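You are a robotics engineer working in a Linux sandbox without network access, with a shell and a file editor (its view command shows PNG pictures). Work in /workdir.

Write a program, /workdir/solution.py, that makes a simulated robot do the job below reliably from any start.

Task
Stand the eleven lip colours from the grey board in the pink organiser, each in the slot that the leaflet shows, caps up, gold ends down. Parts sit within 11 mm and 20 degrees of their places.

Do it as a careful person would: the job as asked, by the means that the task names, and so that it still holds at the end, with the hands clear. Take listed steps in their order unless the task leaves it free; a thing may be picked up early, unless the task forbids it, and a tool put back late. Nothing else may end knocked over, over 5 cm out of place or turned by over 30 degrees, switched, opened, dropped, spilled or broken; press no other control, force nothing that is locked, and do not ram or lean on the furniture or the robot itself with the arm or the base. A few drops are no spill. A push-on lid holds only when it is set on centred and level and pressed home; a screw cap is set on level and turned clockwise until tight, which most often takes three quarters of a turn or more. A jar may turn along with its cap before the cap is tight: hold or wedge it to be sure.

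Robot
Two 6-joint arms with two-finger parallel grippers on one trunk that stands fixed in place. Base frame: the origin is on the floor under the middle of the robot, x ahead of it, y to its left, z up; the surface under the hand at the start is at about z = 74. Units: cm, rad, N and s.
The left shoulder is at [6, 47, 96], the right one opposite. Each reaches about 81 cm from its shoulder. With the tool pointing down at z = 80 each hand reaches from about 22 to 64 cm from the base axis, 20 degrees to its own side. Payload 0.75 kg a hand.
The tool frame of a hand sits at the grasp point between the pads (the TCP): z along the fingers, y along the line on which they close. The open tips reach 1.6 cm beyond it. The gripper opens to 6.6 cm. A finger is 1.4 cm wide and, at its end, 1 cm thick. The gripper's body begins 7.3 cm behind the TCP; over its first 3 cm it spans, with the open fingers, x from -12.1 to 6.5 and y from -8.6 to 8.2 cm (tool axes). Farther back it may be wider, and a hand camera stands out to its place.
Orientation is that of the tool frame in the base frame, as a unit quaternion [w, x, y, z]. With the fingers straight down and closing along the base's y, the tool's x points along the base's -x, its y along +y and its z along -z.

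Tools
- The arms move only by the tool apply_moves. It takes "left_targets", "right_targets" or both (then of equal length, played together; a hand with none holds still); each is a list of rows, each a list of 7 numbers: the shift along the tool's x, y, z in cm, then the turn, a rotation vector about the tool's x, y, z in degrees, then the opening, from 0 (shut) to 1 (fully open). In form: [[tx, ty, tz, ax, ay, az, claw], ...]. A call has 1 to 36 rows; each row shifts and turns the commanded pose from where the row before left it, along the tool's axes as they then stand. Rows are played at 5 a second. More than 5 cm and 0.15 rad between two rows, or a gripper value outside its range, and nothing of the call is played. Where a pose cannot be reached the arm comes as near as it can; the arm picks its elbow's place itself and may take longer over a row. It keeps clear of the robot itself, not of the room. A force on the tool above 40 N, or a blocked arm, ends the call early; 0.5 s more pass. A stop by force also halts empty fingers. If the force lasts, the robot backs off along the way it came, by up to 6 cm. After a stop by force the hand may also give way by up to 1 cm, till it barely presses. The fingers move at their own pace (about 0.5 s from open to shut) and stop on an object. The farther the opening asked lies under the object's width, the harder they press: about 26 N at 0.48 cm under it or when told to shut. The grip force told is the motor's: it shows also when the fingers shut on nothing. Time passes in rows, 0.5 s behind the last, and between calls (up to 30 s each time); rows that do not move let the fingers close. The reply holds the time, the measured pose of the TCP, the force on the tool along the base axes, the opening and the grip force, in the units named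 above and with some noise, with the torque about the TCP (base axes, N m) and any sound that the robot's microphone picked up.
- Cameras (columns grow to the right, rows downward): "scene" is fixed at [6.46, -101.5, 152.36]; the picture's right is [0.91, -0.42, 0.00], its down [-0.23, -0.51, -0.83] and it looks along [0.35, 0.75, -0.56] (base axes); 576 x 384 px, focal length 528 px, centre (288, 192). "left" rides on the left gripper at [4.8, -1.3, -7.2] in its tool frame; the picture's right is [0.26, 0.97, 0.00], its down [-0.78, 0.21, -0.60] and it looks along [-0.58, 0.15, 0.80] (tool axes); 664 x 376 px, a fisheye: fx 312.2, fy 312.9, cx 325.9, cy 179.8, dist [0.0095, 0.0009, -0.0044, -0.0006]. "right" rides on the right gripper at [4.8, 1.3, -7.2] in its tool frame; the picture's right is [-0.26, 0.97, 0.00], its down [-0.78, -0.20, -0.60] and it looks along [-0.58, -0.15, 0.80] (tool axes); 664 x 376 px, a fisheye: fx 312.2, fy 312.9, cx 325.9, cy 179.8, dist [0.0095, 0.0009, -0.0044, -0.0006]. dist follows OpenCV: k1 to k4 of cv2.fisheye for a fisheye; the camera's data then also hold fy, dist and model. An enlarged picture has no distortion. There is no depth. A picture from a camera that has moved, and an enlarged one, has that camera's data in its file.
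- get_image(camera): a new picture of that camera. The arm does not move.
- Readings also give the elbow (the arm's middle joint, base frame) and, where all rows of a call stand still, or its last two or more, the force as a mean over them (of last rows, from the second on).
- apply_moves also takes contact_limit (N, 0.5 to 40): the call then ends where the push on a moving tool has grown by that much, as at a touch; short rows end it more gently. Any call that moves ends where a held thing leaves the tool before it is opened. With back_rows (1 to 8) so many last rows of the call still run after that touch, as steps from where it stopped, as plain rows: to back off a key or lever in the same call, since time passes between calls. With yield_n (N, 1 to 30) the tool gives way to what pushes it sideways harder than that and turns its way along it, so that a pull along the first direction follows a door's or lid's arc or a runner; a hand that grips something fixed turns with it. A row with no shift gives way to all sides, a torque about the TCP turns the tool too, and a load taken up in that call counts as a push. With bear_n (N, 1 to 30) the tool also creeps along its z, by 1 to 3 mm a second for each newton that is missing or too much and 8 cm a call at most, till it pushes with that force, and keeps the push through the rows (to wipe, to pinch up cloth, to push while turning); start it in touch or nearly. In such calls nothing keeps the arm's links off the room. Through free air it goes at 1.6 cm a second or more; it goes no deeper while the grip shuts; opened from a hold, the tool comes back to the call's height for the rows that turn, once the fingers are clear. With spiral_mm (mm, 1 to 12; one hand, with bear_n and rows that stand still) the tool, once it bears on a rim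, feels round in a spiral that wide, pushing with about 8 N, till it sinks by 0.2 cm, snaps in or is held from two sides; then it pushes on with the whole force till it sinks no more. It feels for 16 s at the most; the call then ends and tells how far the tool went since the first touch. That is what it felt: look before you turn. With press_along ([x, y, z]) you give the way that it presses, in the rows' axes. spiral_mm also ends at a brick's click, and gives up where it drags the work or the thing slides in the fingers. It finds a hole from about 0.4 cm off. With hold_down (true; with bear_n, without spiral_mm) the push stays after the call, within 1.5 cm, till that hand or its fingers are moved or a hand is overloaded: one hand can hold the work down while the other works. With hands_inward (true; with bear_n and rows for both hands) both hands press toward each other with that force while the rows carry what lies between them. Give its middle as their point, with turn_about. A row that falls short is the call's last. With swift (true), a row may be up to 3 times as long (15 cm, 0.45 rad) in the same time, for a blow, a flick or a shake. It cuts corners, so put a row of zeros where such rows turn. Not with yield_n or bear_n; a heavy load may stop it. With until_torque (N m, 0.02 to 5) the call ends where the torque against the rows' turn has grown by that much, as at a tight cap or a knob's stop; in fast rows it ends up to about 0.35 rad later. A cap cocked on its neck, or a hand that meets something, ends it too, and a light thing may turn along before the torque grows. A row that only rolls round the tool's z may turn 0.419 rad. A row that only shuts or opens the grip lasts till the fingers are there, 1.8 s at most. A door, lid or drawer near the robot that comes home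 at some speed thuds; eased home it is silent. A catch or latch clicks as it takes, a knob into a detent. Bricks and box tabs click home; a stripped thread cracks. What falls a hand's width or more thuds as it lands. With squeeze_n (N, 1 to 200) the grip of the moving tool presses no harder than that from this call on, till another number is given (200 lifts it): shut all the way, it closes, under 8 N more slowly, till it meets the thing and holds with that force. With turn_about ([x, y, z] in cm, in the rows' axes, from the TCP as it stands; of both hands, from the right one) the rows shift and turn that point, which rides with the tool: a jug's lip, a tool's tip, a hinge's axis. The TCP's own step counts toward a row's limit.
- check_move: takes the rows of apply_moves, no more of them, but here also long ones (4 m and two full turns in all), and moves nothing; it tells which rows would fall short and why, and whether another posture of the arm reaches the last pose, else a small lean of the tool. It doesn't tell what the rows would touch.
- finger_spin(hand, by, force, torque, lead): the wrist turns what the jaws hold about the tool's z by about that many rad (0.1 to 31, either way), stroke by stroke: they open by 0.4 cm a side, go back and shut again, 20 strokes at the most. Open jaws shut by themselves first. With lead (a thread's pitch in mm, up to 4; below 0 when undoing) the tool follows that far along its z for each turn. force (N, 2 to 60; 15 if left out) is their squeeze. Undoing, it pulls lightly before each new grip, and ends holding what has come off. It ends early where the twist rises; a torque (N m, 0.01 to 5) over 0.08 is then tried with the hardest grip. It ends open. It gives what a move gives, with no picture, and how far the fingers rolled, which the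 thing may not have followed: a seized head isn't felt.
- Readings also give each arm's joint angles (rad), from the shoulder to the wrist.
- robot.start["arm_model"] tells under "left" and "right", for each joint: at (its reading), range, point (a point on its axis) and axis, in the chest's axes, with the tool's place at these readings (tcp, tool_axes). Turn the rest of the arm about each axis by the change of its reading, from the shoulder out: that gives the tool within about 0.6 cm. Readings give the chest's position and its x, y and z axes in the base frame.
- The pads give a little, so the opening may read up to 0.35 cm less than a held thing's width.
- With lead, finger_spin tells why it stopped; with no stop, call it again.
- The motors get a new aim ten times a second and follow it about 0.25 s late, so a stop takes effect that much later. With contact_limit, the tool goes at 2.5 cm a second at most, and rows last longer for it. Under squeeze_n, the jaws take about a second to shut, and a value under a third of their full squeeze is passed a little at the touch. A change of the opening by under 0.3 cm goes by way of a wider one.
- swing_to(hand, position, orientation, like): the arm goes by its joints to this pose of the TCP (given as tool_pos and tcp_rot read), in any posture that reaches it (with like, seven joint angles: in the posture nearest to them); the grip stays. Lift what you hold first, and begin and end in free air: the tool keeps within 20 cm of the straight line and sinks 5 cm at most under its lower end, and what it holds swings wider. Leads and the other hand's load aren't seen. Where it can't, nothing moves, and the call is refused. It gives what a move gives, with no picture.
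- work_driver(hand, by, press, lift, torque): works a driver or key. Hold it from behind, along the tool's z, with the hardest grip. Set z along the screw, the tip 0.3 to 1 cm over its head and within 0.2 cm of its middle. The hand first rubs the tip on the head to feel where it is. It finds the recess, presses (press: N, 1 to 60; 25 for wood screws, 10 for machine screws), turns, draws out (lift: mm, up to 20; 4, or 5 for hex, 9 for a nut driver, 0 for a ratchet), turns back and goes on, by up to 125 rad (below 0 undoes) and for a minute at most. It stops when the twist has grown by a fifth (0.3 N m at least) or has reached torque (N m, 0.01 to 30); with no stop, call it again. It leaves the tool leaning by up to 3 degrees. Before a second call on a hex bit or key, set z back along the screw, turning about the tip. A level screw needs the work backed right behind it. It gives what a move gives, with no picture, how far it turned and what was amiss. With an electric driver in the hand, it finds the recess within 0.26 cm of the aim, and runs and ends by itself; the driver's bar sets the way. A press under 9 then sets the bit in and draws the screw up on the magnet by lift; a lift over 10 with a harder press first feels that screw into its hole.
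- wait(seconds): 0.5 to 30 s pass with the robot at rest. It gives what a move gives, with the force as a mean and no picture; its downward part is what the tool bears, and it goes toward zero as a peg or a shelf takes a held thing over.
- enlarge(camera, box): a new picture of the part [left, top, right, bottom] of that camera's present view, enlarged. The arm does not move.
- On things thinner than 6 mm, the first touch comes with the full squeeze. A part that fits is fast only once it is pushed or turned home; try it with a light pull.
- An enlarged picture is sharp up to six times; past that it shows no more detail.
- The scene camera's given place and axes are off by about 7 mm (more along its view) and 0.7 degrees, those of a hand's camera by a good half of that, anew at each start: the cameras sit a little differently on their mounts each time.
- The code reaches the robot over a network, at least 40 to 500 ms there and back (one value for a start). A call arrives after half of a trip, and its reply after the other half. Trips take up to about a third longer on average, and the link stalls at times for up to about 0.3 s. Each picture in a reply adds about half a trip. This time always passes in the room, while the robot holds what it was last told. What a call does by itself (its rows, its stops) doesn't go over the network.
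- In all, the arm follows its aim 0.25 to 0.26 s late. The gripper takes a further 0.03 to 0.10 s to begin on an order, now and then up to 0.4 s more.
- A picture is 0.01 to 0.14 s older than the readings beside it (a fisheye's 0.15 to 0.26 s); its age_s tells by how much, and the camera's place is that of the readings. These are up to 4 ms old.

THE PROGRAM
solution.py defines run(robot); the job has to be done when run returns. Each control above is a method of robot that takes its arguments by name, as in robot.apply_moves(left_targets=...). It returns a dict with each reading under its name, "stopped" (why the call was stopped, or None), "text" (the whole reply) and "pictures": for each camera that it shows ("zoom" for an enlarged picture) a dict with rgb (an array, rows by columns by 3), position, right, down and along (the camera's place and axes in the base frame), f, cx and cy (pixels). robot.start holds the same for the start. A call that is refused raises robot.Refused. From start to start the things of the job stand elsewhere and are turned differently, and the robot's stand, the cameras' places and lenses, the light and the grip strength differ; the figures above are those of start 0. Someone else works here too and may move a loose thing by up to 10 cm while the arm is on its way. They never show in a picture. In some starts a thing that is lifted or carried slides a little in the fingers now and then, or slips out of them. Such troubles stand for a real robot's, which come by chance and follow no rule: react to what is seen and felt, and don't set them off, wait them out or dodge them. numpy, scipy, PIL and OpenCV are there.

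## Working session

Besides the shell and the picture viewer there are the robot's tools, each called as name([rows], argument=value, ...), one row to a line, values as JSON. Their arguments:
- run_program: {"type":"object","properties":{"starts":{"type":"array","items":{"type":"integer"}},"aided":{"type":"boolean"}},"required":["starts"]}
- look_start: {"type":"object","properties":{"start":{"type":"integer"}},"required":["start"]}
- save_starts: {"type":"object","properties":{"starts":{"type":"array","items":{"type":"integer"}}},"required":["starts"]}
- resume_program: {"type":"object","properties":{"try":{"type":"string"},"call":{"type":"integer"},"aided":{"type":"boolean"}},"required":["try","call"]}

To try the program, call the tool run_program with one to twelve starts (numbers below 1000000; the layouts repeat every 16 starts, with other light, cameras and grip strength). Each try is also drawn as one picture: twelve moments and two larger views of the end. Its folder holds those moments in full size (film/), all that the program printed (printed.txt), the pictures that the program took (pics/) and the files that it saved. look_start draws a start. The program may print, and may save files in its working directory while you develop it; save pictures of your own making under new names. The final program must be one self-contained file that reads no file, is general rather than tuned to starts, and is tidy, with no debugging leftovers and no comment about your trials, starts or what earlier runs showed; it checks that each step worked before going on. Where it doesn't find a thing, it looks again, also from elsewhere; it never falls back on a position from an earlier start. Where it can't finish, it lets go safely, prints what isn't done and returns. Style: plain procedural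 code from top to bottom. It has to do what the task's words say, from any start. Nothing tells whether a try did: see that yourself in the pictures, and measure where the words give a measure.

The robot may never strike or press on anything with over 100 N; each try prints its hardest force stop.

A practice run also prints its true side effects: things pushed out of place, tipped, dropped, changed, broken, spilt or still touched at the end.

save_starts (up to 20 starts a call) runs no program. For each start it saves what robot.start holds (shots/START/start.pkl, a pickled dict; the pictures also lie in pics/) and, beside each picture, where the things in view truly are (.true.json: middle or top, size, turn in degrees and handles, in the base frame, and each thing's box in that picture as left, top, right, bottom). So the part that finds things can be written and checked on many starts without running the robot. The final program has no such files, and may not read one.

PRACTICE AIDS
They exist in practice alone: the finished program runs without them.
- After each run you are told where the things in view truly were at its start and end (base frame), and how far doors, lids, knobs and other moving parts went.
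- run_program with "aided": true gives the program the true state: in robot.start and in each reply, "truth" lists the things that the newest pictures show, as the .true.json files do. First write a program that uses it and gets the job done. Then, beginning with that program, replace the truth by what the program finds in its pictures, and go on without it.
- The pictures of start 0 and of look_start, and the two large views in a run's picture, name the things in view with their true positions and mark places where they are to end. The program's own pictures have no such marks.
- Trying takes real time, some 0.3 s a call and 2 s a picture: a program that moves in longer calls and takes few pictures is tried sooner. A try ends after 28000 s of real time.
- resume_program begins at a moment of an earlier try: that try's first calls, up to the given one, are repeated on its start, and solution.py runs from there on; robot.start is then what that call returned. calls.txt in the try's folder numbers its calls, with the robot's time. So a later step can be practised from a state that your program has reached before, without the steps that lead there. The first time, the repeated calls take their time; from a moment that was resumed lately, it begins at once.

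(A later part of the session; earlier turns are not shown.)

View /tmp/m0.png

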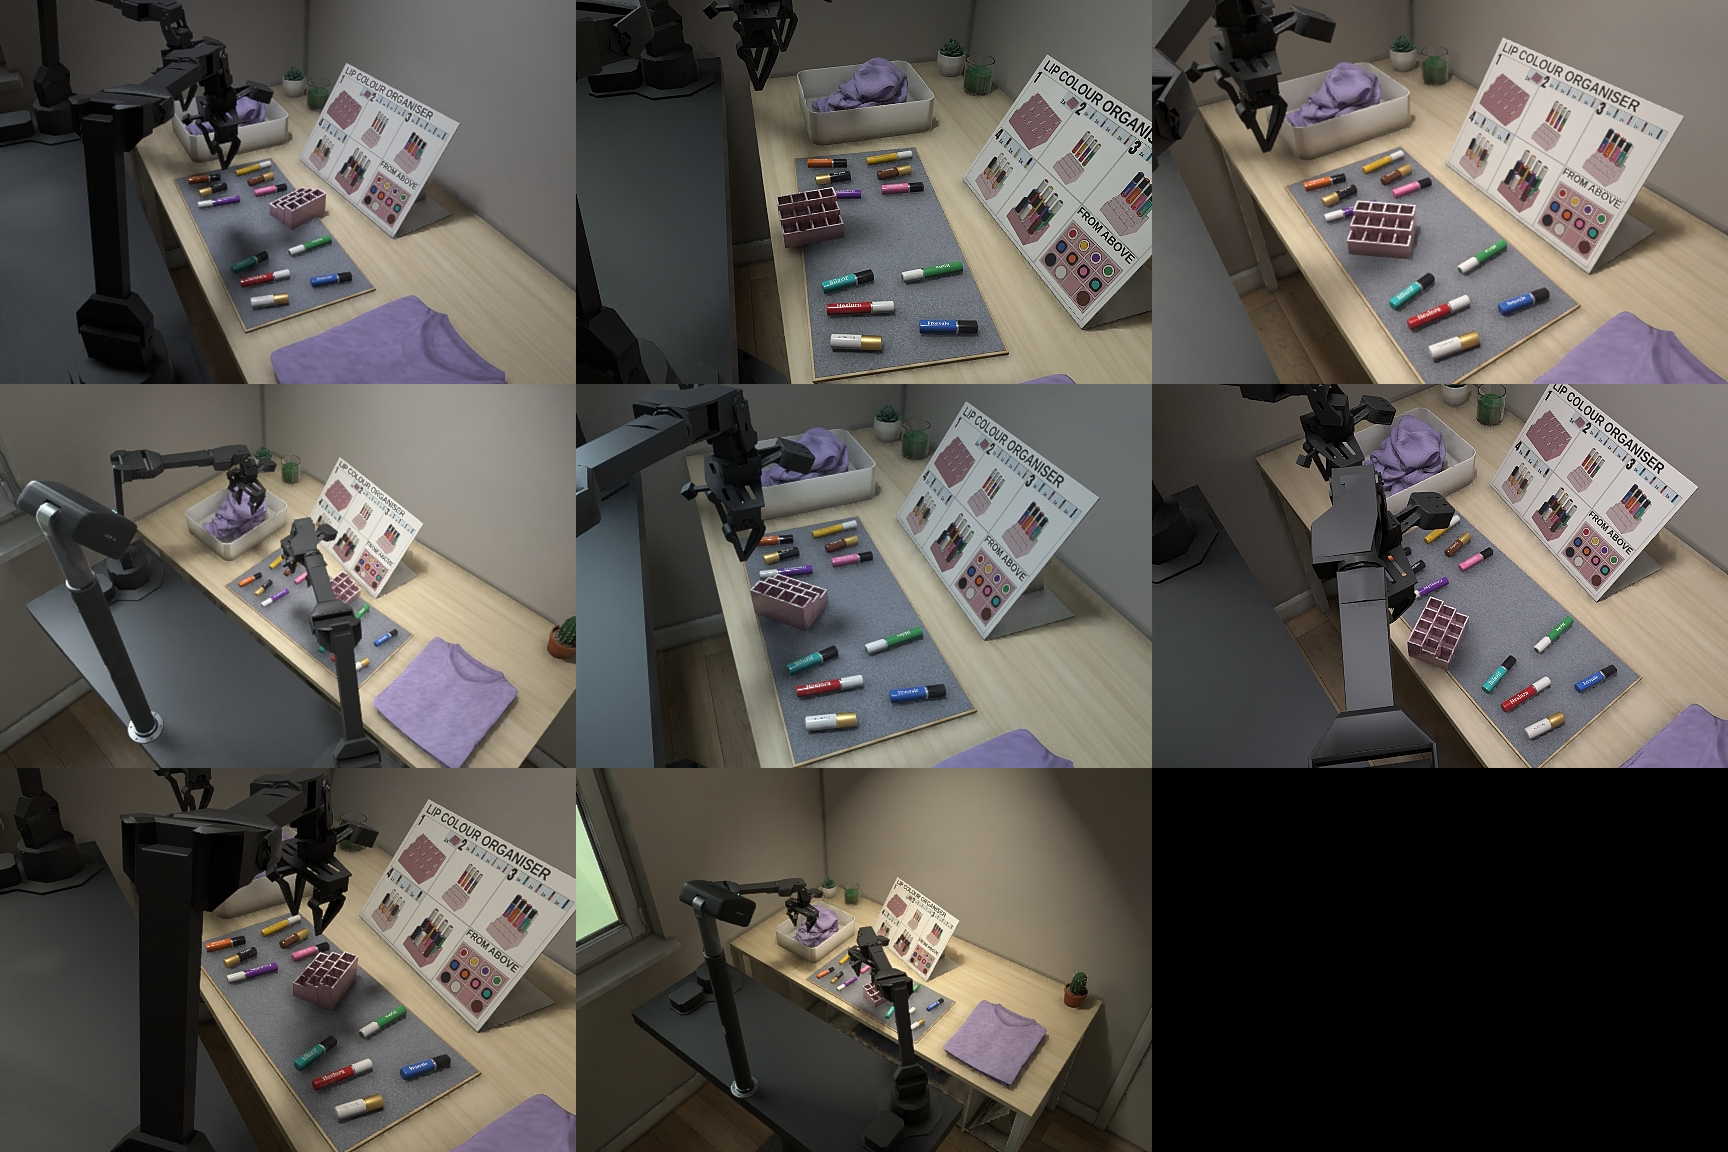

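View /tmp/m1.png

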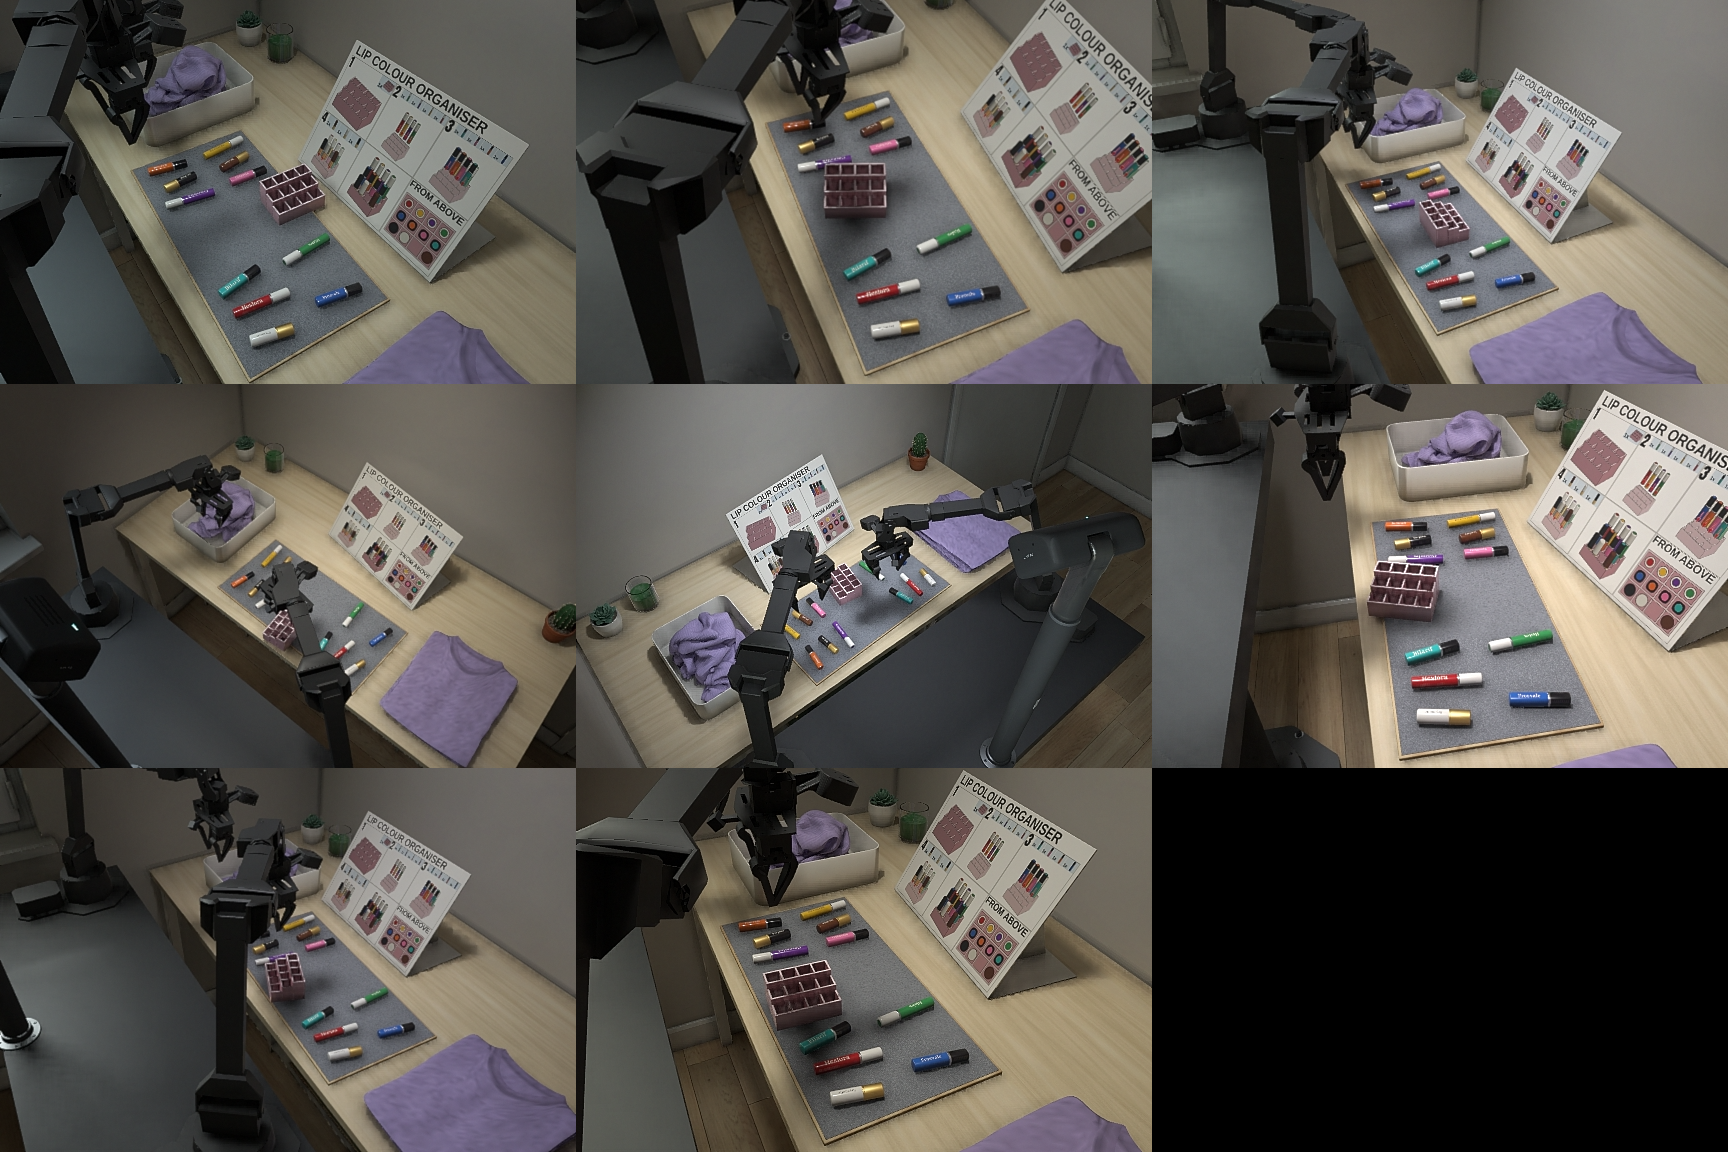

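```bash
cd /workdir; grep -E "^---|organiser|board" /tmp/lay.txt; cat > solution.py <<'EOF'
import numpy as np, cv2, json
def run(robot):
    print(robot.start.keys())
    print(json.dumps(robot.start.get('truth'),default=str))
    r=robot.enlarge(camera='scene',box=[370,40,576,330])
    print(r['text'], r['pictures'].keys())
    r=robot.enlarge(camera='scene',box=[460,180,576,330])
    r=robot.enlarge(camera='scene',box=[440,40,576,180])
    r=robot.enlarge(camera='scene',box=[370,40,490,180])
    r=robot.enlarge(camera='scene',box=[370,140,490,280])
    r=robot.enlarge(camera='scene',box=[190,170,290,260])
    r=robot.enlarge(camera='scene',box=[230,250,420,370])
    print({k:v for k,v in r['pictures']['zoom'].items() if k!='rgb'}, r['pictures']['zoom']['rgb'].shape)
    r=robot.enlarge(camera='right',box=[280,100,480,250])
    print({k:v for k,v in r['pictures']['zoom'].items() if k!='rgb'}, r['pictures']['zoom']['rgb'].shape)
    r=robot.apply_moves(right_targets=[[0,0,1,0,0,0,1]])
    print(r['text'], r['pictures'].keys())
    r=robot.check_move(right_targets=[[0,0,1,0,0,0,1],[0,0,0,0,90,0,1]])
    print(r)
EOF
```

```text
--- 0 [32.75, 13.44, 100.67] [32.62, -13.8, 100.18] [   6.46 -101.5   152.36] 527.5 [0.0, -0.0, 96.02]
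    pink stepped organiser [53.5, -7.5, 77.7] [11.1, 8.4, 5.8] -164.0 0
    grey felt board [43.3, -8.3, 74.4] [58.0, 29.0, 0.8] -92.0 0
--- 1 [32.08, 15.07, 103.84] [26.53, -11.75, 108.89] [ 25.63 -83.43 139.36] 511.4 [0.01, 0.01, 96.01]
    pink stepped organiser [32.2, -8.4, 77.7] [11.1, 8.4, 5.8] 2.0 0
    grey felt board [44.2, -12.8, 74.4] [58.0, 29.0, 0.8] -94.0 0
--- 2 [36.61, 20.17, 103.35] [27.01, -10.61, 106.27] [ 14.17 -68.24 138.24] 488.9 [-0.0, -0.0, 96.01]
    pink stepped organiser [44.4, -7.2, 77.7] [11.1, 8.4, 5.8] -42.0 0
    grey felt board [49.3, -9.3, 74.4] [58.0, 29.0, 0.8] -91.0 0
--- 3 [43.43, 31.7, 100.42] [35.31, -2.66, 99.91] [-37.86 -69.41 210.22] 527.5 [-0.01, -0.0, 96.01]
    pink stepped organiser [53.2, -1.9, 77.7] [11.1, 8.4, 5.8] 1.0 0
    grey felt board [43.9, 0.5, 74.4] [58.0, 29.0, 0.8] -90.0 0
    organiser leaflet [74.9, 8.4, 87.3] [42.0, 19.3, 26.5] -101.0 0
--- 4 [33.61, 24.88, 106.94] [34.56, -7.53, 97.21] [ 29.39 -67.78 138.78] 489.1 [-0.01, -0.02, 96.0]
    pink stepped organiser [41.8, -0.5, 77.7] [11.1, 8.4, 5.8] 133.0 0
    grey felt board [49.4, -3.4, 74.4] [58.0, 29.0, 0.8] -92.0 0
--- 5 [36.18, 20.99, 102.82] [28.54, -5.06, 105.75] [ 12.02 -41.61 161.92] 493.2 [0.0, -0.0, 96.01]
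    pink stepped organiser [41.9, -1.2, 77.7] [11.1, 8.4, 5.8] 32.0 0
    grey felt board [53.4, -2.0, 74.4] [58.0, 29.0, 0.8] -88.0 0
--- 6 [31.76, 15.76, 104.55] [38.44, -16.32, 97.25] [  4.98 -71.33 139.57] 487.8 [0.0, -0.01, 95.99]
    pink stepped organiser [46.3, -10.7, 77.7] [11.1, 8.4, 5.8] -150.0 0
    grey felt board [42.2, -12.8, 74.4] [58.0, 29.0, 0.8] -87.0 0
    organiser leaflet [75.3, -13.7, 87.3] [42.0, 19.3, 26.5] -94.0 0
--- 7 [40.66, 30.31, 99.95] [34.74, -6.69, 97.12] [-80.12 -95.29 227.24] 527.5 [0.0, -0.0, 95.99]
    pink stepped organiser [48.5, -3.7, 77.7] [11.1, 8.4, 5.8] -15.0 0
    grey felt board [51.8, -1.1, 74.4] [58.0, 29.0, 0.8] -91.0 0
--- 8 [37.85, 17.77, 97.27] [26.76, -11.19, 107.7] [ 15.24 -70.64 148.59] 478.9 [-0.0, 0.01, 95.98]
    pink stepped organiser [55.3, -12.6, 77.7] [11.1, 8.4, 5.8] -4.0 0
    grey felt board [43.5, -12.5, 74.4] [58.0, 29.0, 0.8] -93.0 0
--- 9 [34.36, 8.61, 101.0] [32.95, -12.91, 102.69] [ 16.72 -67.47 152.74] 527.5 [0.01, -0.02, 95.99]
    pink stepped organiser [39.6, -12.3, 77.7] [11.1, 8.4, 5.8] -24.0 0
    grey felt board [43.5, -14.7, 74.4] [58.0, 29.0, 0.8] -93.0 0
--- 10 [32.9, 13.02, 99.59] [27.31, -9.81, 105.57] [   2.27 -100.11  154.6 ] 527.5 [-0.02, -0.01, 96.02]
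    pink stepped organiser [46.8, -9.8, 77.7] [11.1, 8.4, 5.8] 87.0 0
    grey felt board [45.9, -8.9, 74.4] [58.0, 29.0, 0.8] -89.0 0
--- 11 [43.85, 32.56, 104.34] [35.15, -3.63, 97.07] [-23.82 -53.99 220.26] 527.5 [-0.01, 0.02, 95.99]
    pink stepped organiser [40.7, 2.3, 77.7] [11.1, 8.4, 5.8] -175.0 0
    grey felt board [53.1, 1.6, 74.4] [58.0, 29.0, 0.8] -92.0 0
--- 12 [30.6, 17.92, 108.46] [33.79, -10.34, 97.18] [-40.11  59.61 209.37] 527.5 [-0.0, 0.0, 96.0]
    pink stepped organiser [51.2, -6.9, 77.7] [11.1, 8.4, 5.8] 172.0 0
    grey felt board [43.2, -7.5, 74.4] [58.0, 29.0, 0.8] -87.0 0
--- 13 [32.32, 14.59, 102.38] [33.66, -10.96, 102.68] [ 37.35 -76.49 137.58] 517.7 [-0.01, -0.01, 95.99]
    pink stepped organiser [43.0, -7.9, 77.7] [11.1, 8.4, 5.8] -21.0 0
    grey felt board [53.1, -9.5, 74.4] [58.0, 29.0, 0.8] -91.0 0
--- 14 [32.26, 14.78, 105.05] [33.88, -10.19, 99.85] [ -9.43 -92.23 163.17] 527.5 [0.0, -0.01, 96.01]
    pink stepped organiser [39.0, -6.7, 77.7] [11.1, 8.4, 5.8] -112.0 0
    grey felt board [47.6, -9.6, 74.4] [58.0, 29.0, 0.8] -93.0 0
--- 15 [34.37, 30.03, 100.48] [35.02, -5.49, 102.97] [ 18.79 -63.64 135.88] 527.5 [-0.01, 0.0, 96.0]
    pink stepped organiser [39.6, 1.0, 77.7] [11.1, 8.4, 5.8] -5.0 0
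    grey felt board [47.1, 3.8, 74.4] [58.0, 29.0, 0.8] -90.0 0
```

run_program(starts=[1], aided=true)

```text
start 1: the program ran to its end; ended at 5 s after 10 calls; force stops 0; side effects: none; picture: runs/003_start1/film.png
truly, at the start (base frame, cm): pink stepped organiser middle [32.2, -8.4, 77.7], turned 2.0 degrees; red lip gloss middle [36.8, -30.3, 75.7], turned -100.0 degrees; yellow lip gloss middle [53.0, 10.4, 75.7], turned -87.0 degrees; purple lip gloss middle [38.5, -0.2, 75.7], turned 78.0 degrees; green lip gloss middle [50.4, -25.5, 75.7], turned 91.0 degrees; blue lip tint middle [48.9, -37.1, 75.7], turned -104.0 degrees; orange lip tint middle [39.0, 11.6, 75.7], turned -104.0 degrees; pink lip tint middle [52.5, -1.4, 75.7], turned -96.0 degrees; teal lip tint middle [36.1, -24.2, 75.7], turned -83.0 degrees; black lipstick middle [39.2, 5.6, 75.8], turned -89.0 degrees; white lipstick middle [34.7, -36.5, 75.8], turned 74.0 degrees; brown lipstick middle [52.3, 4.4, 75.8], turned 97.0 degrees; lilac t-shirt middle [54.8, 34.8, 78.8]; white washing basket middle [52.5, 34.0, 78.5], turned 180.0 degrees; grey felt board middle [44.2, -12.8, 74.4], turned -94.0 degrees
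truly, at the end (base frame, cm): pink stepped organiser middle [32.2, -8.4, 77.7], turned 2.0 degrees; red lip gloss middle [36.8, -30.3, 75.7], turned -100.0 degrees; yellow lip gloss middle [53.0, 10.4, 75.7], turned -87.0 degrees; purple lip gloss middle [38.5, -0.2, 75.7], turned 78.0 degrees; green lip gloss middle [50.4, -25.5, 75.7], turned 91.0 degrees; blue lip tint middle [48.9, -37.1, 75.7], turned -104.0 degrees; orange lip tint middle [39.0, 11.6, 75.7], turned -104.0 degrees; pink lip tint middle [52.5, -1.4, 75.7], turned -96.0 degrees; teal lip tint middle [36.1, -24.2, 75.7], turned -83.0 degrees; black lipstick middle [39.2, 5.6, 75.8], turned -89.0 degrees; white lipstick middle [34.7, -36.5, 75.8], turned 74.0 degrees; brown lipstick middle [52.3, 4.4, 75.8], turned 97.0 degrees; grey felt board middle [44.2, -12.8, 74.4], turned -94.0 degrees; lilac t-shirt middle [54.8, 34.8, 78.8]; white washing basket middle [52.5, 34.0, 78.5], turned 180.0 degrees
osture reaches the last pose from here; it does with the tool turned by [0.0, 0.0, -0.262] rad about the base axes)', 'right hand would fall short': 'row 2 (row 2: joint 5 at its end (1 is at the shoulder); short by 0.1 cm and 0.663 rad; no clear posture reaches the last pose from here; it does with the tool turned by [0.0, 0.0, -0.262] rad about the base axes)', 'truth': [{'name': 'pink stepped organiser', 'centre': [32.2, -8.4, 77.7], 'size': [11.1, 8.4, 5.8], 'yaw': 2.0, 'tilt': 0, 'foot_top_z': [74.8, 80.6]}, {'name': 'red lip gloss', 'centre': [36.8, -30.3, 75.7], 'size': [1.8, 1.8, 10.6], 'yaw': -100.0, 'tilt': 90, 'foot_top_z': [74.8, 76.6]}, {'name': 'yellow lip gloss', 'centre': [53.0, 10.4, 75.7], 'size': [1.8, 1.8, 10.6], 'yaw': -87.0, 'tilt': 90, 'foot_top_z': [74.8, 76.6]}, {'name': 'purple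 lip gloss', 'centre': [38.5, -0.2, 75.7], 'size': [1.8, 1.8, 10.6], 'yaw': 78.0, 'tilt': 90, 'foot_top_z': [74.8, 76.6]}, {'name': 'green lip gloss', 'centre': [50.4, -25.5, 75.7], 'size': [1.8, 1.8, 10.6], 'yaw': 91.0, 'tilt': 90, 'foot_top_z': [74.8, 76.6]}, {'name': 'blue lip tint', 'centre': [48.9, -37.1, 75.7], 'size': [1.8, 1.8, 8.8], 'yaw': -104.0, 'tilt': 90, 'foot_top_z': [74.8, 76.6]}, {'name': 'orange lip tint', 'centre': [39.0, 11.6, 75.7], 'size': [1.8, 1.8, 8.8], 'yaw': -104.0, 'tilt': 90, 'foot_top_z': [74.8, 76.6]}, {'name': 'pink lip tint', 'centre': [52.5, -1.4, 75.7], 'size': [1.8, 1.8, 8.8], 'yaw': -96.0, 'tilt': 90, 'foot_top_z': [74.8, 76.6]}, {'name': 'teal lip tint', 'centre': [36.1, -24.2, 75.7], 'size': [1.8, 1.8, 8.8], 'yaw': -83.0, 'tilt': 90, 'foot_top_z': [74.8, 76.6]}, {'name': 'black lipstick', 'centre': [39.2, 5.6, 75.8], 'size': [2.0, 2.0, 7.5], 'yaw': -89.0, 'tilt': 90, 'foot_top_z': [74.8, 76.8]}, {'name': 'white lipstick', 'centre': [34.7, -36.5, 75.8], 'size': [2.0, 2.0, 7.5], 'yaw': 74.0, 'tilt': 90, 'foot_top_z': [74.8, 76.8]}, {'name': 'brown lipstick', 'centre': [52.3, 4.4, 75.8], 'size': [2.0, 2.0, 7.5], 'yaw': 97.0, 'tilt': 90, 'foot_top_z': [74.8, 76.8]}, {'name': 'grey felt board', 'centre': [44.2, -12.8, 74.4], 'size': [58.0, 29.0, 0.8], 'yaw': -94.0, 'tilt': 0, 'foot_top_z': [74.0, 74.8]}, {'name': 'lilac t-shirt', 'centre': [54.8, 34.8, 78.8], 'corners': [[40.0, 41.2, 75.1], [44.7, 26.3, 74.6], [62.3, 28.5, 80.5], [61.9, 43.8, 74.7]], 'top_z': 88.8}, {'name': 'white washing basket', 'centre': [52.5, 34.0, 78.5], 'size': [31.0, 25.0, 9.0], 'yaw': 180.0, 'tilt': 0, 'foot_top_z': [74.0, 83.0]}], 'pictures': {}}
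```

```bash
cd /workdir; ls -R runs/003_start1; cut -c1-700 runs/003_start1/printed.txt; cat runs/003_start1/calls.txt
```

```text
runs/003_start1:
calls.txt
film
film.png
pics
printed.txt
solution.py

runs/003_start1/film:
00_0s.png
01_0s.png
02_0s.png
03_5s.png
04_5s.png
05_5s.png
06_5s.png
07_5s.png
08_5s.png
09_5s.png
10_5s.png
11_5s.png

runs/003_start1/pics:
000_left.json
000_left.png
000_right.json
000_right.png
000_scene.json
000_scene.png
001_zoom.json
001_zoom.png
002_zoom.json
002_zoom.png
003_zoom.json
003_zoom.png
004_zoom.json
004_zoom.png
005_zoom.json
005_zoom.png
006_zoom.json
006_zoom.png
007_zoom.json
007_zoom.png
008_zoom.json
008_zoom.png
dict_keys(['stopped', 'text', 'time', 'left_tool_pos', 'left_tcp_rot', 'left_wrist_force', 'left_torque', 'left_gripper_width', 'left_gripper_force', 'left_joint angles', 'left_elbow', 'right_tool_pos', 'right_tcp_rot', 'right_wrist_force', 'right_torque', 'right_gripper_width', 'right_gripper_force', 'right_joint angles', 'right_elbow', 'chest position', 'chest axes', 'truth', 'pictures', 'arm_model'])
[{"name": "pink stepped organiser", "centre": [32.2, -8.4, 77.7], "size": [11.1, 8.4, 5.8], "yaw": 2.0, "tilt": 0, "foot_top_z": [74.8, 80.6]}, {"name": "red lip gloss", "centre": [36.8, -30.3, 75.7], "size": [1.8, 1.8, 10.6], "yaw": -100.0, "tilt": 90, "foot_top_z": [74.8, 76.6]}, {"name": "yellow lip gloss", "centre": [53.0, 10.4, 75.7], "size": [1.8, 1.8, 10.6], "yaw": -87.0, "tilt": 90, "foot_top_z": [74.8, 76.6]}, {"name": "purple lip gloss", "centre": [38.5, -0.2, 75.7], "size": [1.8, 1.8, 10.6], "yaw": 78.0, "tilt": 90, "foot_top_z": [74.8, 76.6]}, {"name": "green lip gloss", "centre": [50.4, -25.5, 75.7], "size": [1.8, 1.8, 10.6], "yaw": 91.0, "tilt": 90, "foot_top_z": [74.8, 76.6]},
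1.32 times; it has an f, cx and cy of its own dict_keys(['zoom'])
{'position': array([ 25.63, -83.43, 139.36]), 'right': array([ 0.9754, -0.2205,  0.    ]), 'down': array([-0.1324, -0.5855, -0.7998]), 'along': array([ 0.1764,  0.7801, -0.6003]), 'f': 1550.4, 'cx': 175.8, 'cy': -165.7, 'age_s': 0.099} (384, 576, 3)
{'position': array([ 21.67, -10.37, 116.13]), 'right': array([ 0.2566,  0.9665, -0.0135]), 'down': array([ 0.7789, -0.1985,  0.5948]), 'along': array([ 0.5722, -0.1631, -0.8037]), 'f': 947.2, 'cx': 143.3, 'cy': 348.8, 'age_s': 0.179} (664, 664, 3)
time: 4.9
left_tool_pos: [32.09, 15.08, 103.86]
left_tcp_rot: [-0.003, 0.001, 1.0, 0.005]
left_wrist_force: [0.0, -0.1, -0.3]
left_torque: [-0.09, -0.03, 0.02]
left_gripper_width: 6.61
left_gripper_force: 0.0
left_joint angles: [0.887, 0.188, 0.0, 1.4, -0.002, 1.566, 0.885]
left_elbow: [13.23, 38.03, 124.44]
right_tool_pos: [26.55, -11.72, 107.81]
right_tcp_rot: [-0.003, 0.0, 1.0, -0.008]
right_wrist_force: [2.3, 2.8, 1.8]
right_torque: [-0.08, 0.05, -0.01]
right_gripper_width: 6.6
right_gripper_force: 0.1
right_joint angles: [1.044, 0.185, 0.0, 1.272, 0.0, 1.7, 1.042]
right_elbow: [11.78, -37.13, 124.32]
right joints allow a turn about the tool's z of: [1.92, -4.014]
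chest position: [0.01, 0.01, 96.01]
chest axes: [[1.0, 0.0, 0.0], [0.0, 1.0, 0.0], [0.0, 0.0, 1.0]] dict_keys([])
{'stopped': None, 'text': 'right hand would fall short: row 2 (row 2: joint 5 at its end (1 is at the shoulder); short by 0.1 cm and 0.663 rad; no clear posture reaches the last pose from here; it does with the tool turned by [0.0, 0.0, -0.262] rad about the base axes)', 'right hand would fall short': 'row 2 (row 2: joint 5 at its end (1 is at the shoulder); short by 0.1 cm and 0.663 rad; no clear posture reaches the last pose from here; it does with the tool turned by [0.0, 0.0, -0.262] rad about the base axes)', 'truth': [{'name': 'pink stepped organiser', 'centre': [32.2, -8.4, 77.7], 'size': [11.1, 8.4, 5.8], 'yaw': 2.0, 'tilt': 0, 'foot_top_z': [74.8, 80.6]}, {'name': 'red lip gloss', '
1 0.2 s enlarge
2 0.7 s enlarge
3 1.2 s enlarge
4 1.7 s enlarge
5 2.2 s enlarge
6 2.7 s enlarge
7 3.2 s enlarge
8 3.7 s enlarge
9 4.9 s apply_moves
10 5.2 s check_move
```

View /workdir/runs/003_start1/film.png

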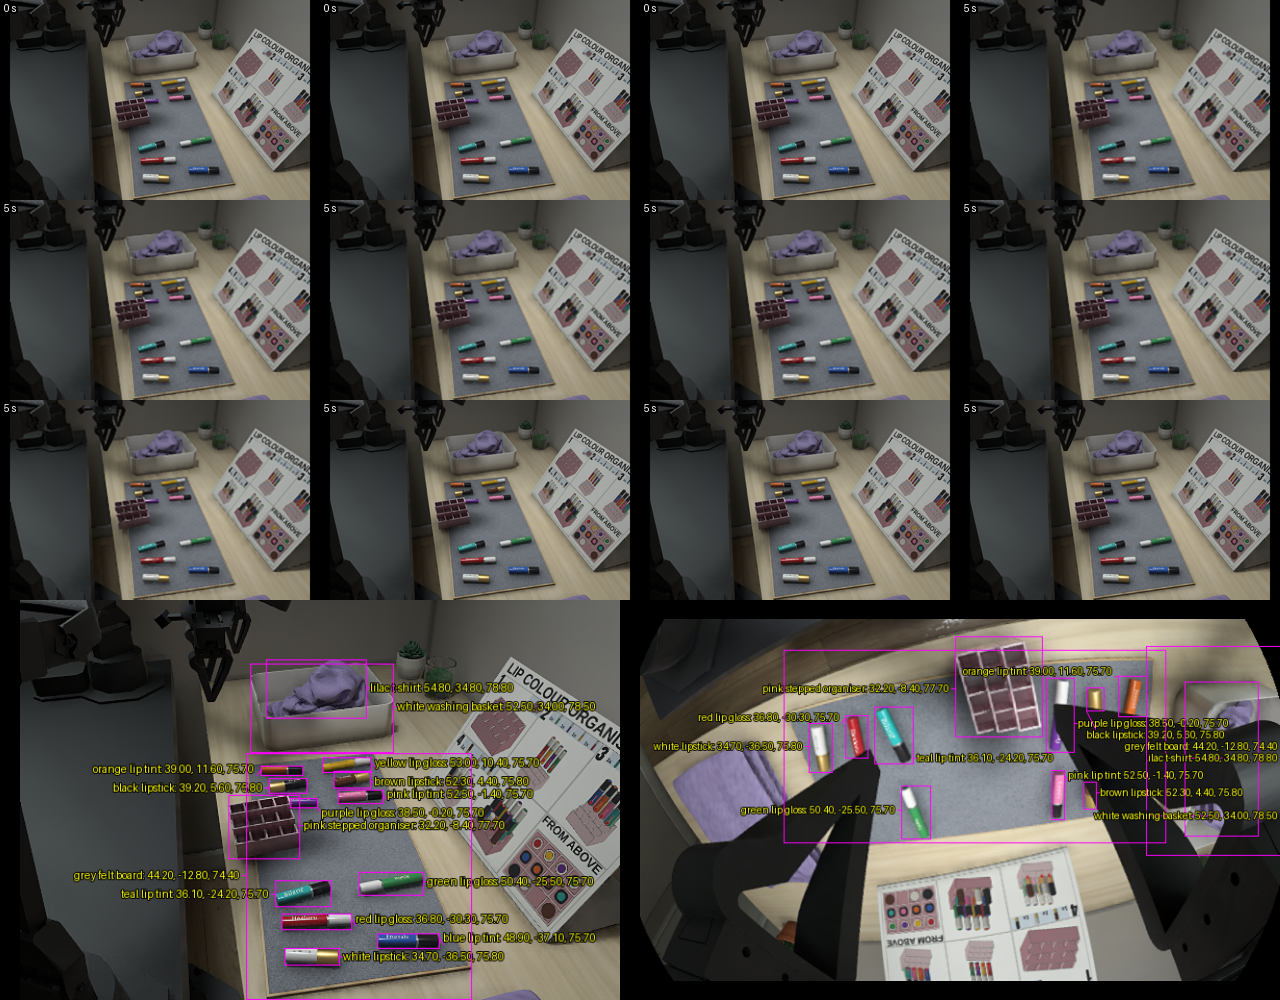

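```bash
cd /workdir; cat > /tmp/mont.py <<'EOF'
import cv2,numpy as np,sys
def mont(files,out,cols=3,h=None):
    ims=[cv2.imread(f) if isinstance(f,str) else f for f in files]
    if h: ims=[cv2.resize(i,(int(i.shape[1]*h/i.shape[0]),h),interpolation=cv2.INTER_AREA if h<i.shape[0] else cv2.INTER_CUBIC) for i in ims]
    H=max(i.shape[0] for i in ims);W=max(i.shape[1] for i in ims)
    rows=(len(ims)+cols-1)//cols
    M=np.zeros((rows*H,cols*W,3),np.uint8)
    for k,i in enumerate(ims):
        r,c=divmod(k,cols);M[r*H:r*H+i.shape[0],c*W:c*W+i.shape[1]]=i
    cv2.imwrite(out,M)
if __name__=='__main__':
    mont(sys.argv[4:],sys.argv[1],int(sys.argv[2]),int(sys.argv[3]) or None)
EOF
mkdir -p tools; cp /tmp/mont.py tools/; python3 tools/mont.py /tmp/a.png 3 0 runs/003_start1/pics/00[1-8]_zoom.png
```

```text
(no output)
```

View /tmp/a.png

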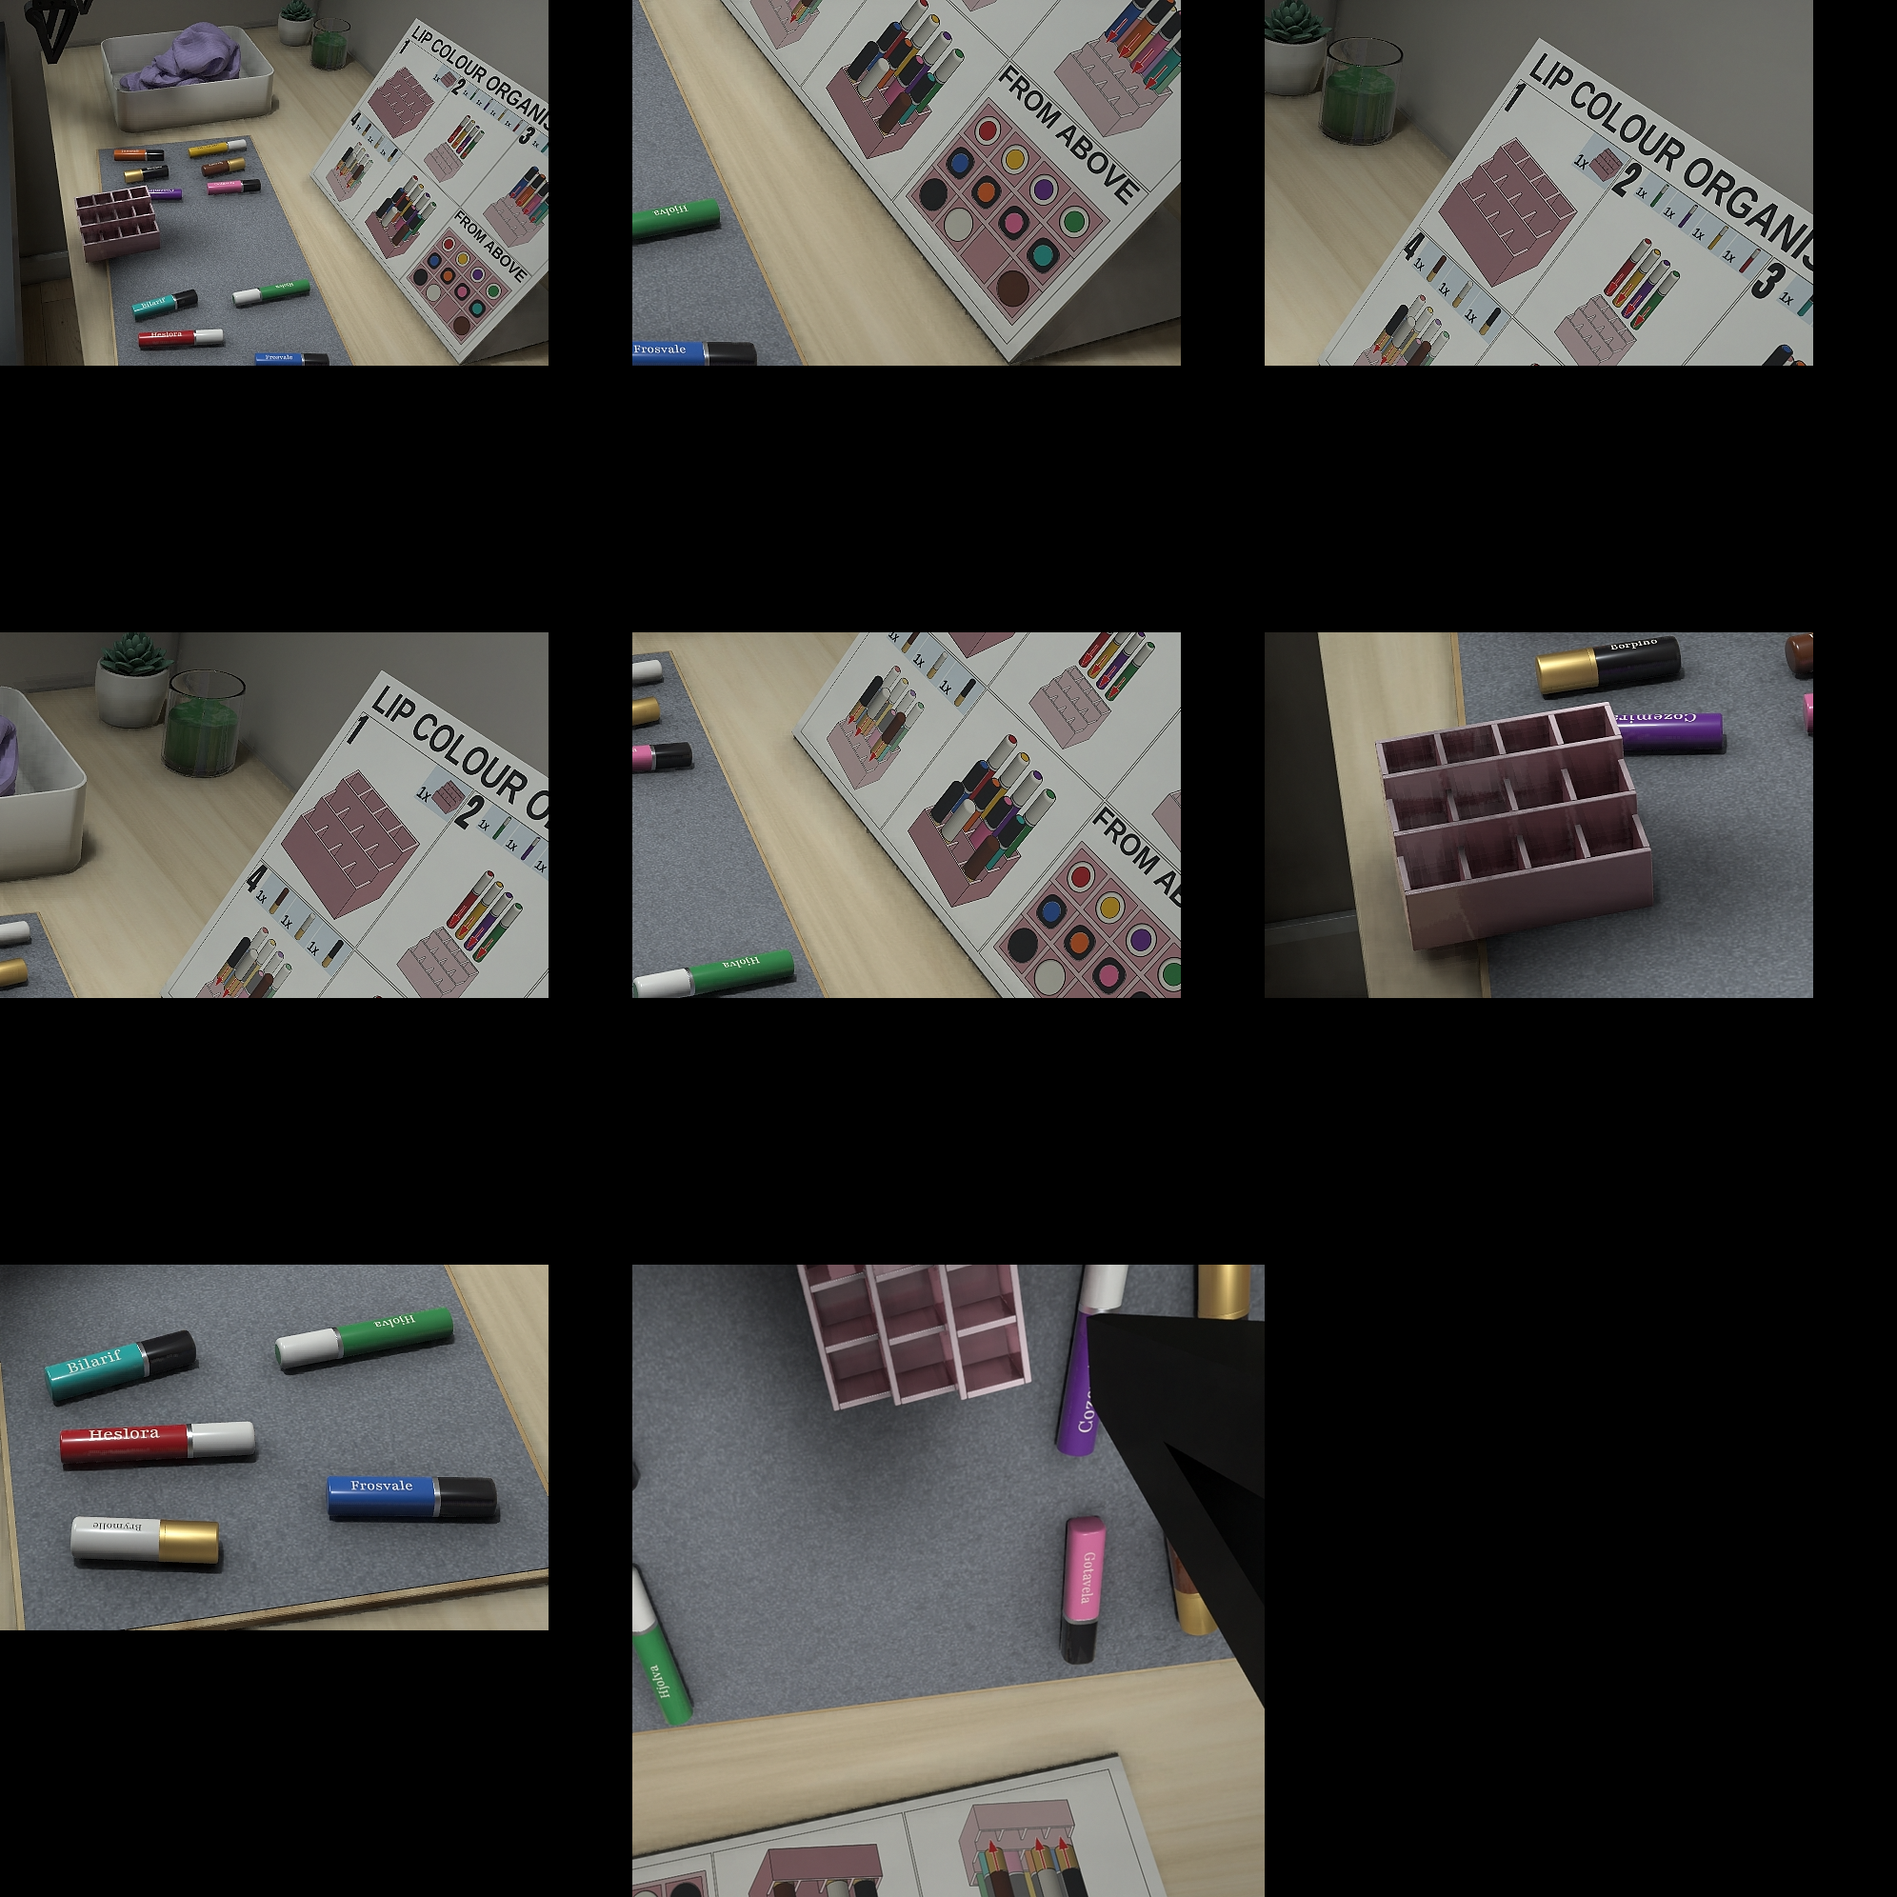

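```bash
cd /workdir
cat > tools/probe_base.py <<'EOF'
import numpy as np, cv2, json, pickle
from scipy.spatial.transform import Rotation as Rot
def qR(q): return Rot.from_quat([q[1],q[2],q[3],q[0]]).as_matrix()
S={}
LOG=[]
def init(robot):
    S['robot']=robot; S['r']=robot.start
    for h in ('left','right'):
        S[h]=dict(p=np.array(robot.start[h+'_tool_pos'],float),R=qR(robot.start[h+'_tcp_rot']),g=min(1,robot.start[h+'_gripper_width']/6.6))
def rows_to(h,p,R,g=None,step=2.5,ang=0.1,pad=0):
    a=S[h]; p=np.array(p,float); g=a['g'] if g is None else g
    rv=Rot.from_matrix(a['R'].T@R).as_rotvec()
    n=int(max(1,np.ceil(np.linalg.norm(p-a['p'])/step),np.ceil(np.linalg.norm(rv)/ang)))
    d=(p-a['p'])/n; rows=[]; Rc=a['R']
    for i in range(n):
        rows.append([*map(float,Rc.T@d),*map(float,np.degrees(rv/n)),g]); Rc=Rc@Rot.from_rotvec(rv/n).as_matrix()
    a.update(p=p,R=R,g=g)
    return rows+[[0,0,0,0,0,0,g]]*pad
def go(h,p,R=None,g=None,tag='',**k):
    kw={x:k.pop(x) for x in list(k) if x not in('step','ang','pad')}
    R=S[h]['R'] if R is None else R
    rows=rows_to(h,p,R,g,**k)
    for i in range(0,len(rows),36):
        r=S['robot'].apply_moves(**{h+'_targets':rows[i:i+36]},**kw)
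    S['r']=r
    e=np.array(r[h+'_tool_pos'])-S[h]['p']; er=np.degrees(Rot.from_matrix(qR(r[h+'_tcp_rot'])@R.T).as_rotvec())
    print(tag,h,'t',r['time'],'cmd',np.round(S[h]['p'],2),'err',np.round(e,2),np.round(er,1),'q',r[h+'_joint angles'],'F',r[h+'_wrist_force'],'w',r[h+'_gripper_width'],r['stopped'] or '')
    LOG.append(dict(tag=tag,h=h,p=S[h]['p'].copy(),R=R.copy(),r={k:v for k,v in r.items() if k!='pictures'}))
    return r
def tool(az,tilt,roll=0):
    # fingers lean by tilt towards azimuth az; roll 0: camera on the near/lower side
    R0=np.diag([-1.,1,-1])
    return Rot.from_euler('z',az,degrees=True).as_matrix()@Rot.from_euler('y',-tilt,degrees=True).as_matrix()@R0@Rot.from_euler('z',roll,degrees=True).as_matrix()
def proj(pic,P):
    d=np.atleast_2d(P)-pic['position']; x=d@pic['right'];y=d@pic['down'];z=d@pic['along']
    if pic.get('model')=='fisheye':
        r=np.hypot(x,y)+1e-9; t=np.arctan2(r,z); k=pic['dist']; td=t*(1+k[0]*t**2+k[1]*t**4+k[2]*t**6+k[3]*t**8)
        return np.c_[pic['cx']+pic['f']*td*x/r,pic['cy']+pic['fy']*td*y/r]
    return np.c_[pic['cx']+pic['f']*x/z,pic['cy']+pic['f']*y/z]
PICS=[]
def keep(tag,r,cam):
    PICS.append(dict(tag=tag,pic=r['pictures'][cam],r={k:v for k,v in r.items() if k!='pictures'})); return r['pictures'][cam]
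def snap(cam,tag=''): return keep(tag,S['robot'].get_image(camera=cam),cam)
def zoom(cam,box,tag=''): return keep(tag,S['robot'].enlarge(camera=cam,box=[int(b) for b in box]),'zoom')
def zoom_scene(P,half,tag=''):
    sc=S['robot'].start['pictures']['scene']; u=proj(sc,P)[0]; s=half*sc['f']/((np.array(P)-sc['position'])@sc['along'])
    return zoom('scene',[max(0,u[0]-1.5*s),max(0,u[1]-s),min(576,u[0]+1.5*s),min(384,u[1]+s)],tag)
def dump(): pickle.dump(dict(log=LOG,pics=PICS,start={k:v for k,v in S['robot'].start.items()}),open('data.pkl','wb'))
EOF
cat tools/probe_base.py > solution.py; cat >> solution.py <<'EOF'
def run(robot):
    init(robot)
    h='right'
    P=np.array([48.,-22,86])
    go('left',[25,30,104],tool(0,0))
    go(h,P,tool(0,0),tag='a',pad=2)
    for ax in range(3):
        for sgn in (1,-1):
            for i in range(5):
                d=np.zeros(3);d[ax]=0.15*sgn
                go(h,S[h]['p']+d,tag=f'step{ax}{sgn}')
    r=robot.wait(seconds=2); print(r['text'])
    for az in (-35,55,145):
        go(h,P,tool(az,0),g=1,tag='roll')
        zoom_scene(P+[0,0,7],12,'open')
        go(h,P,g=0.27,tag='roll',pad=3)
        zoom_scene(P+[0,0,3],6,'part')
    snap('right')
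    dump()
EOF
```

```text
(no output)
```

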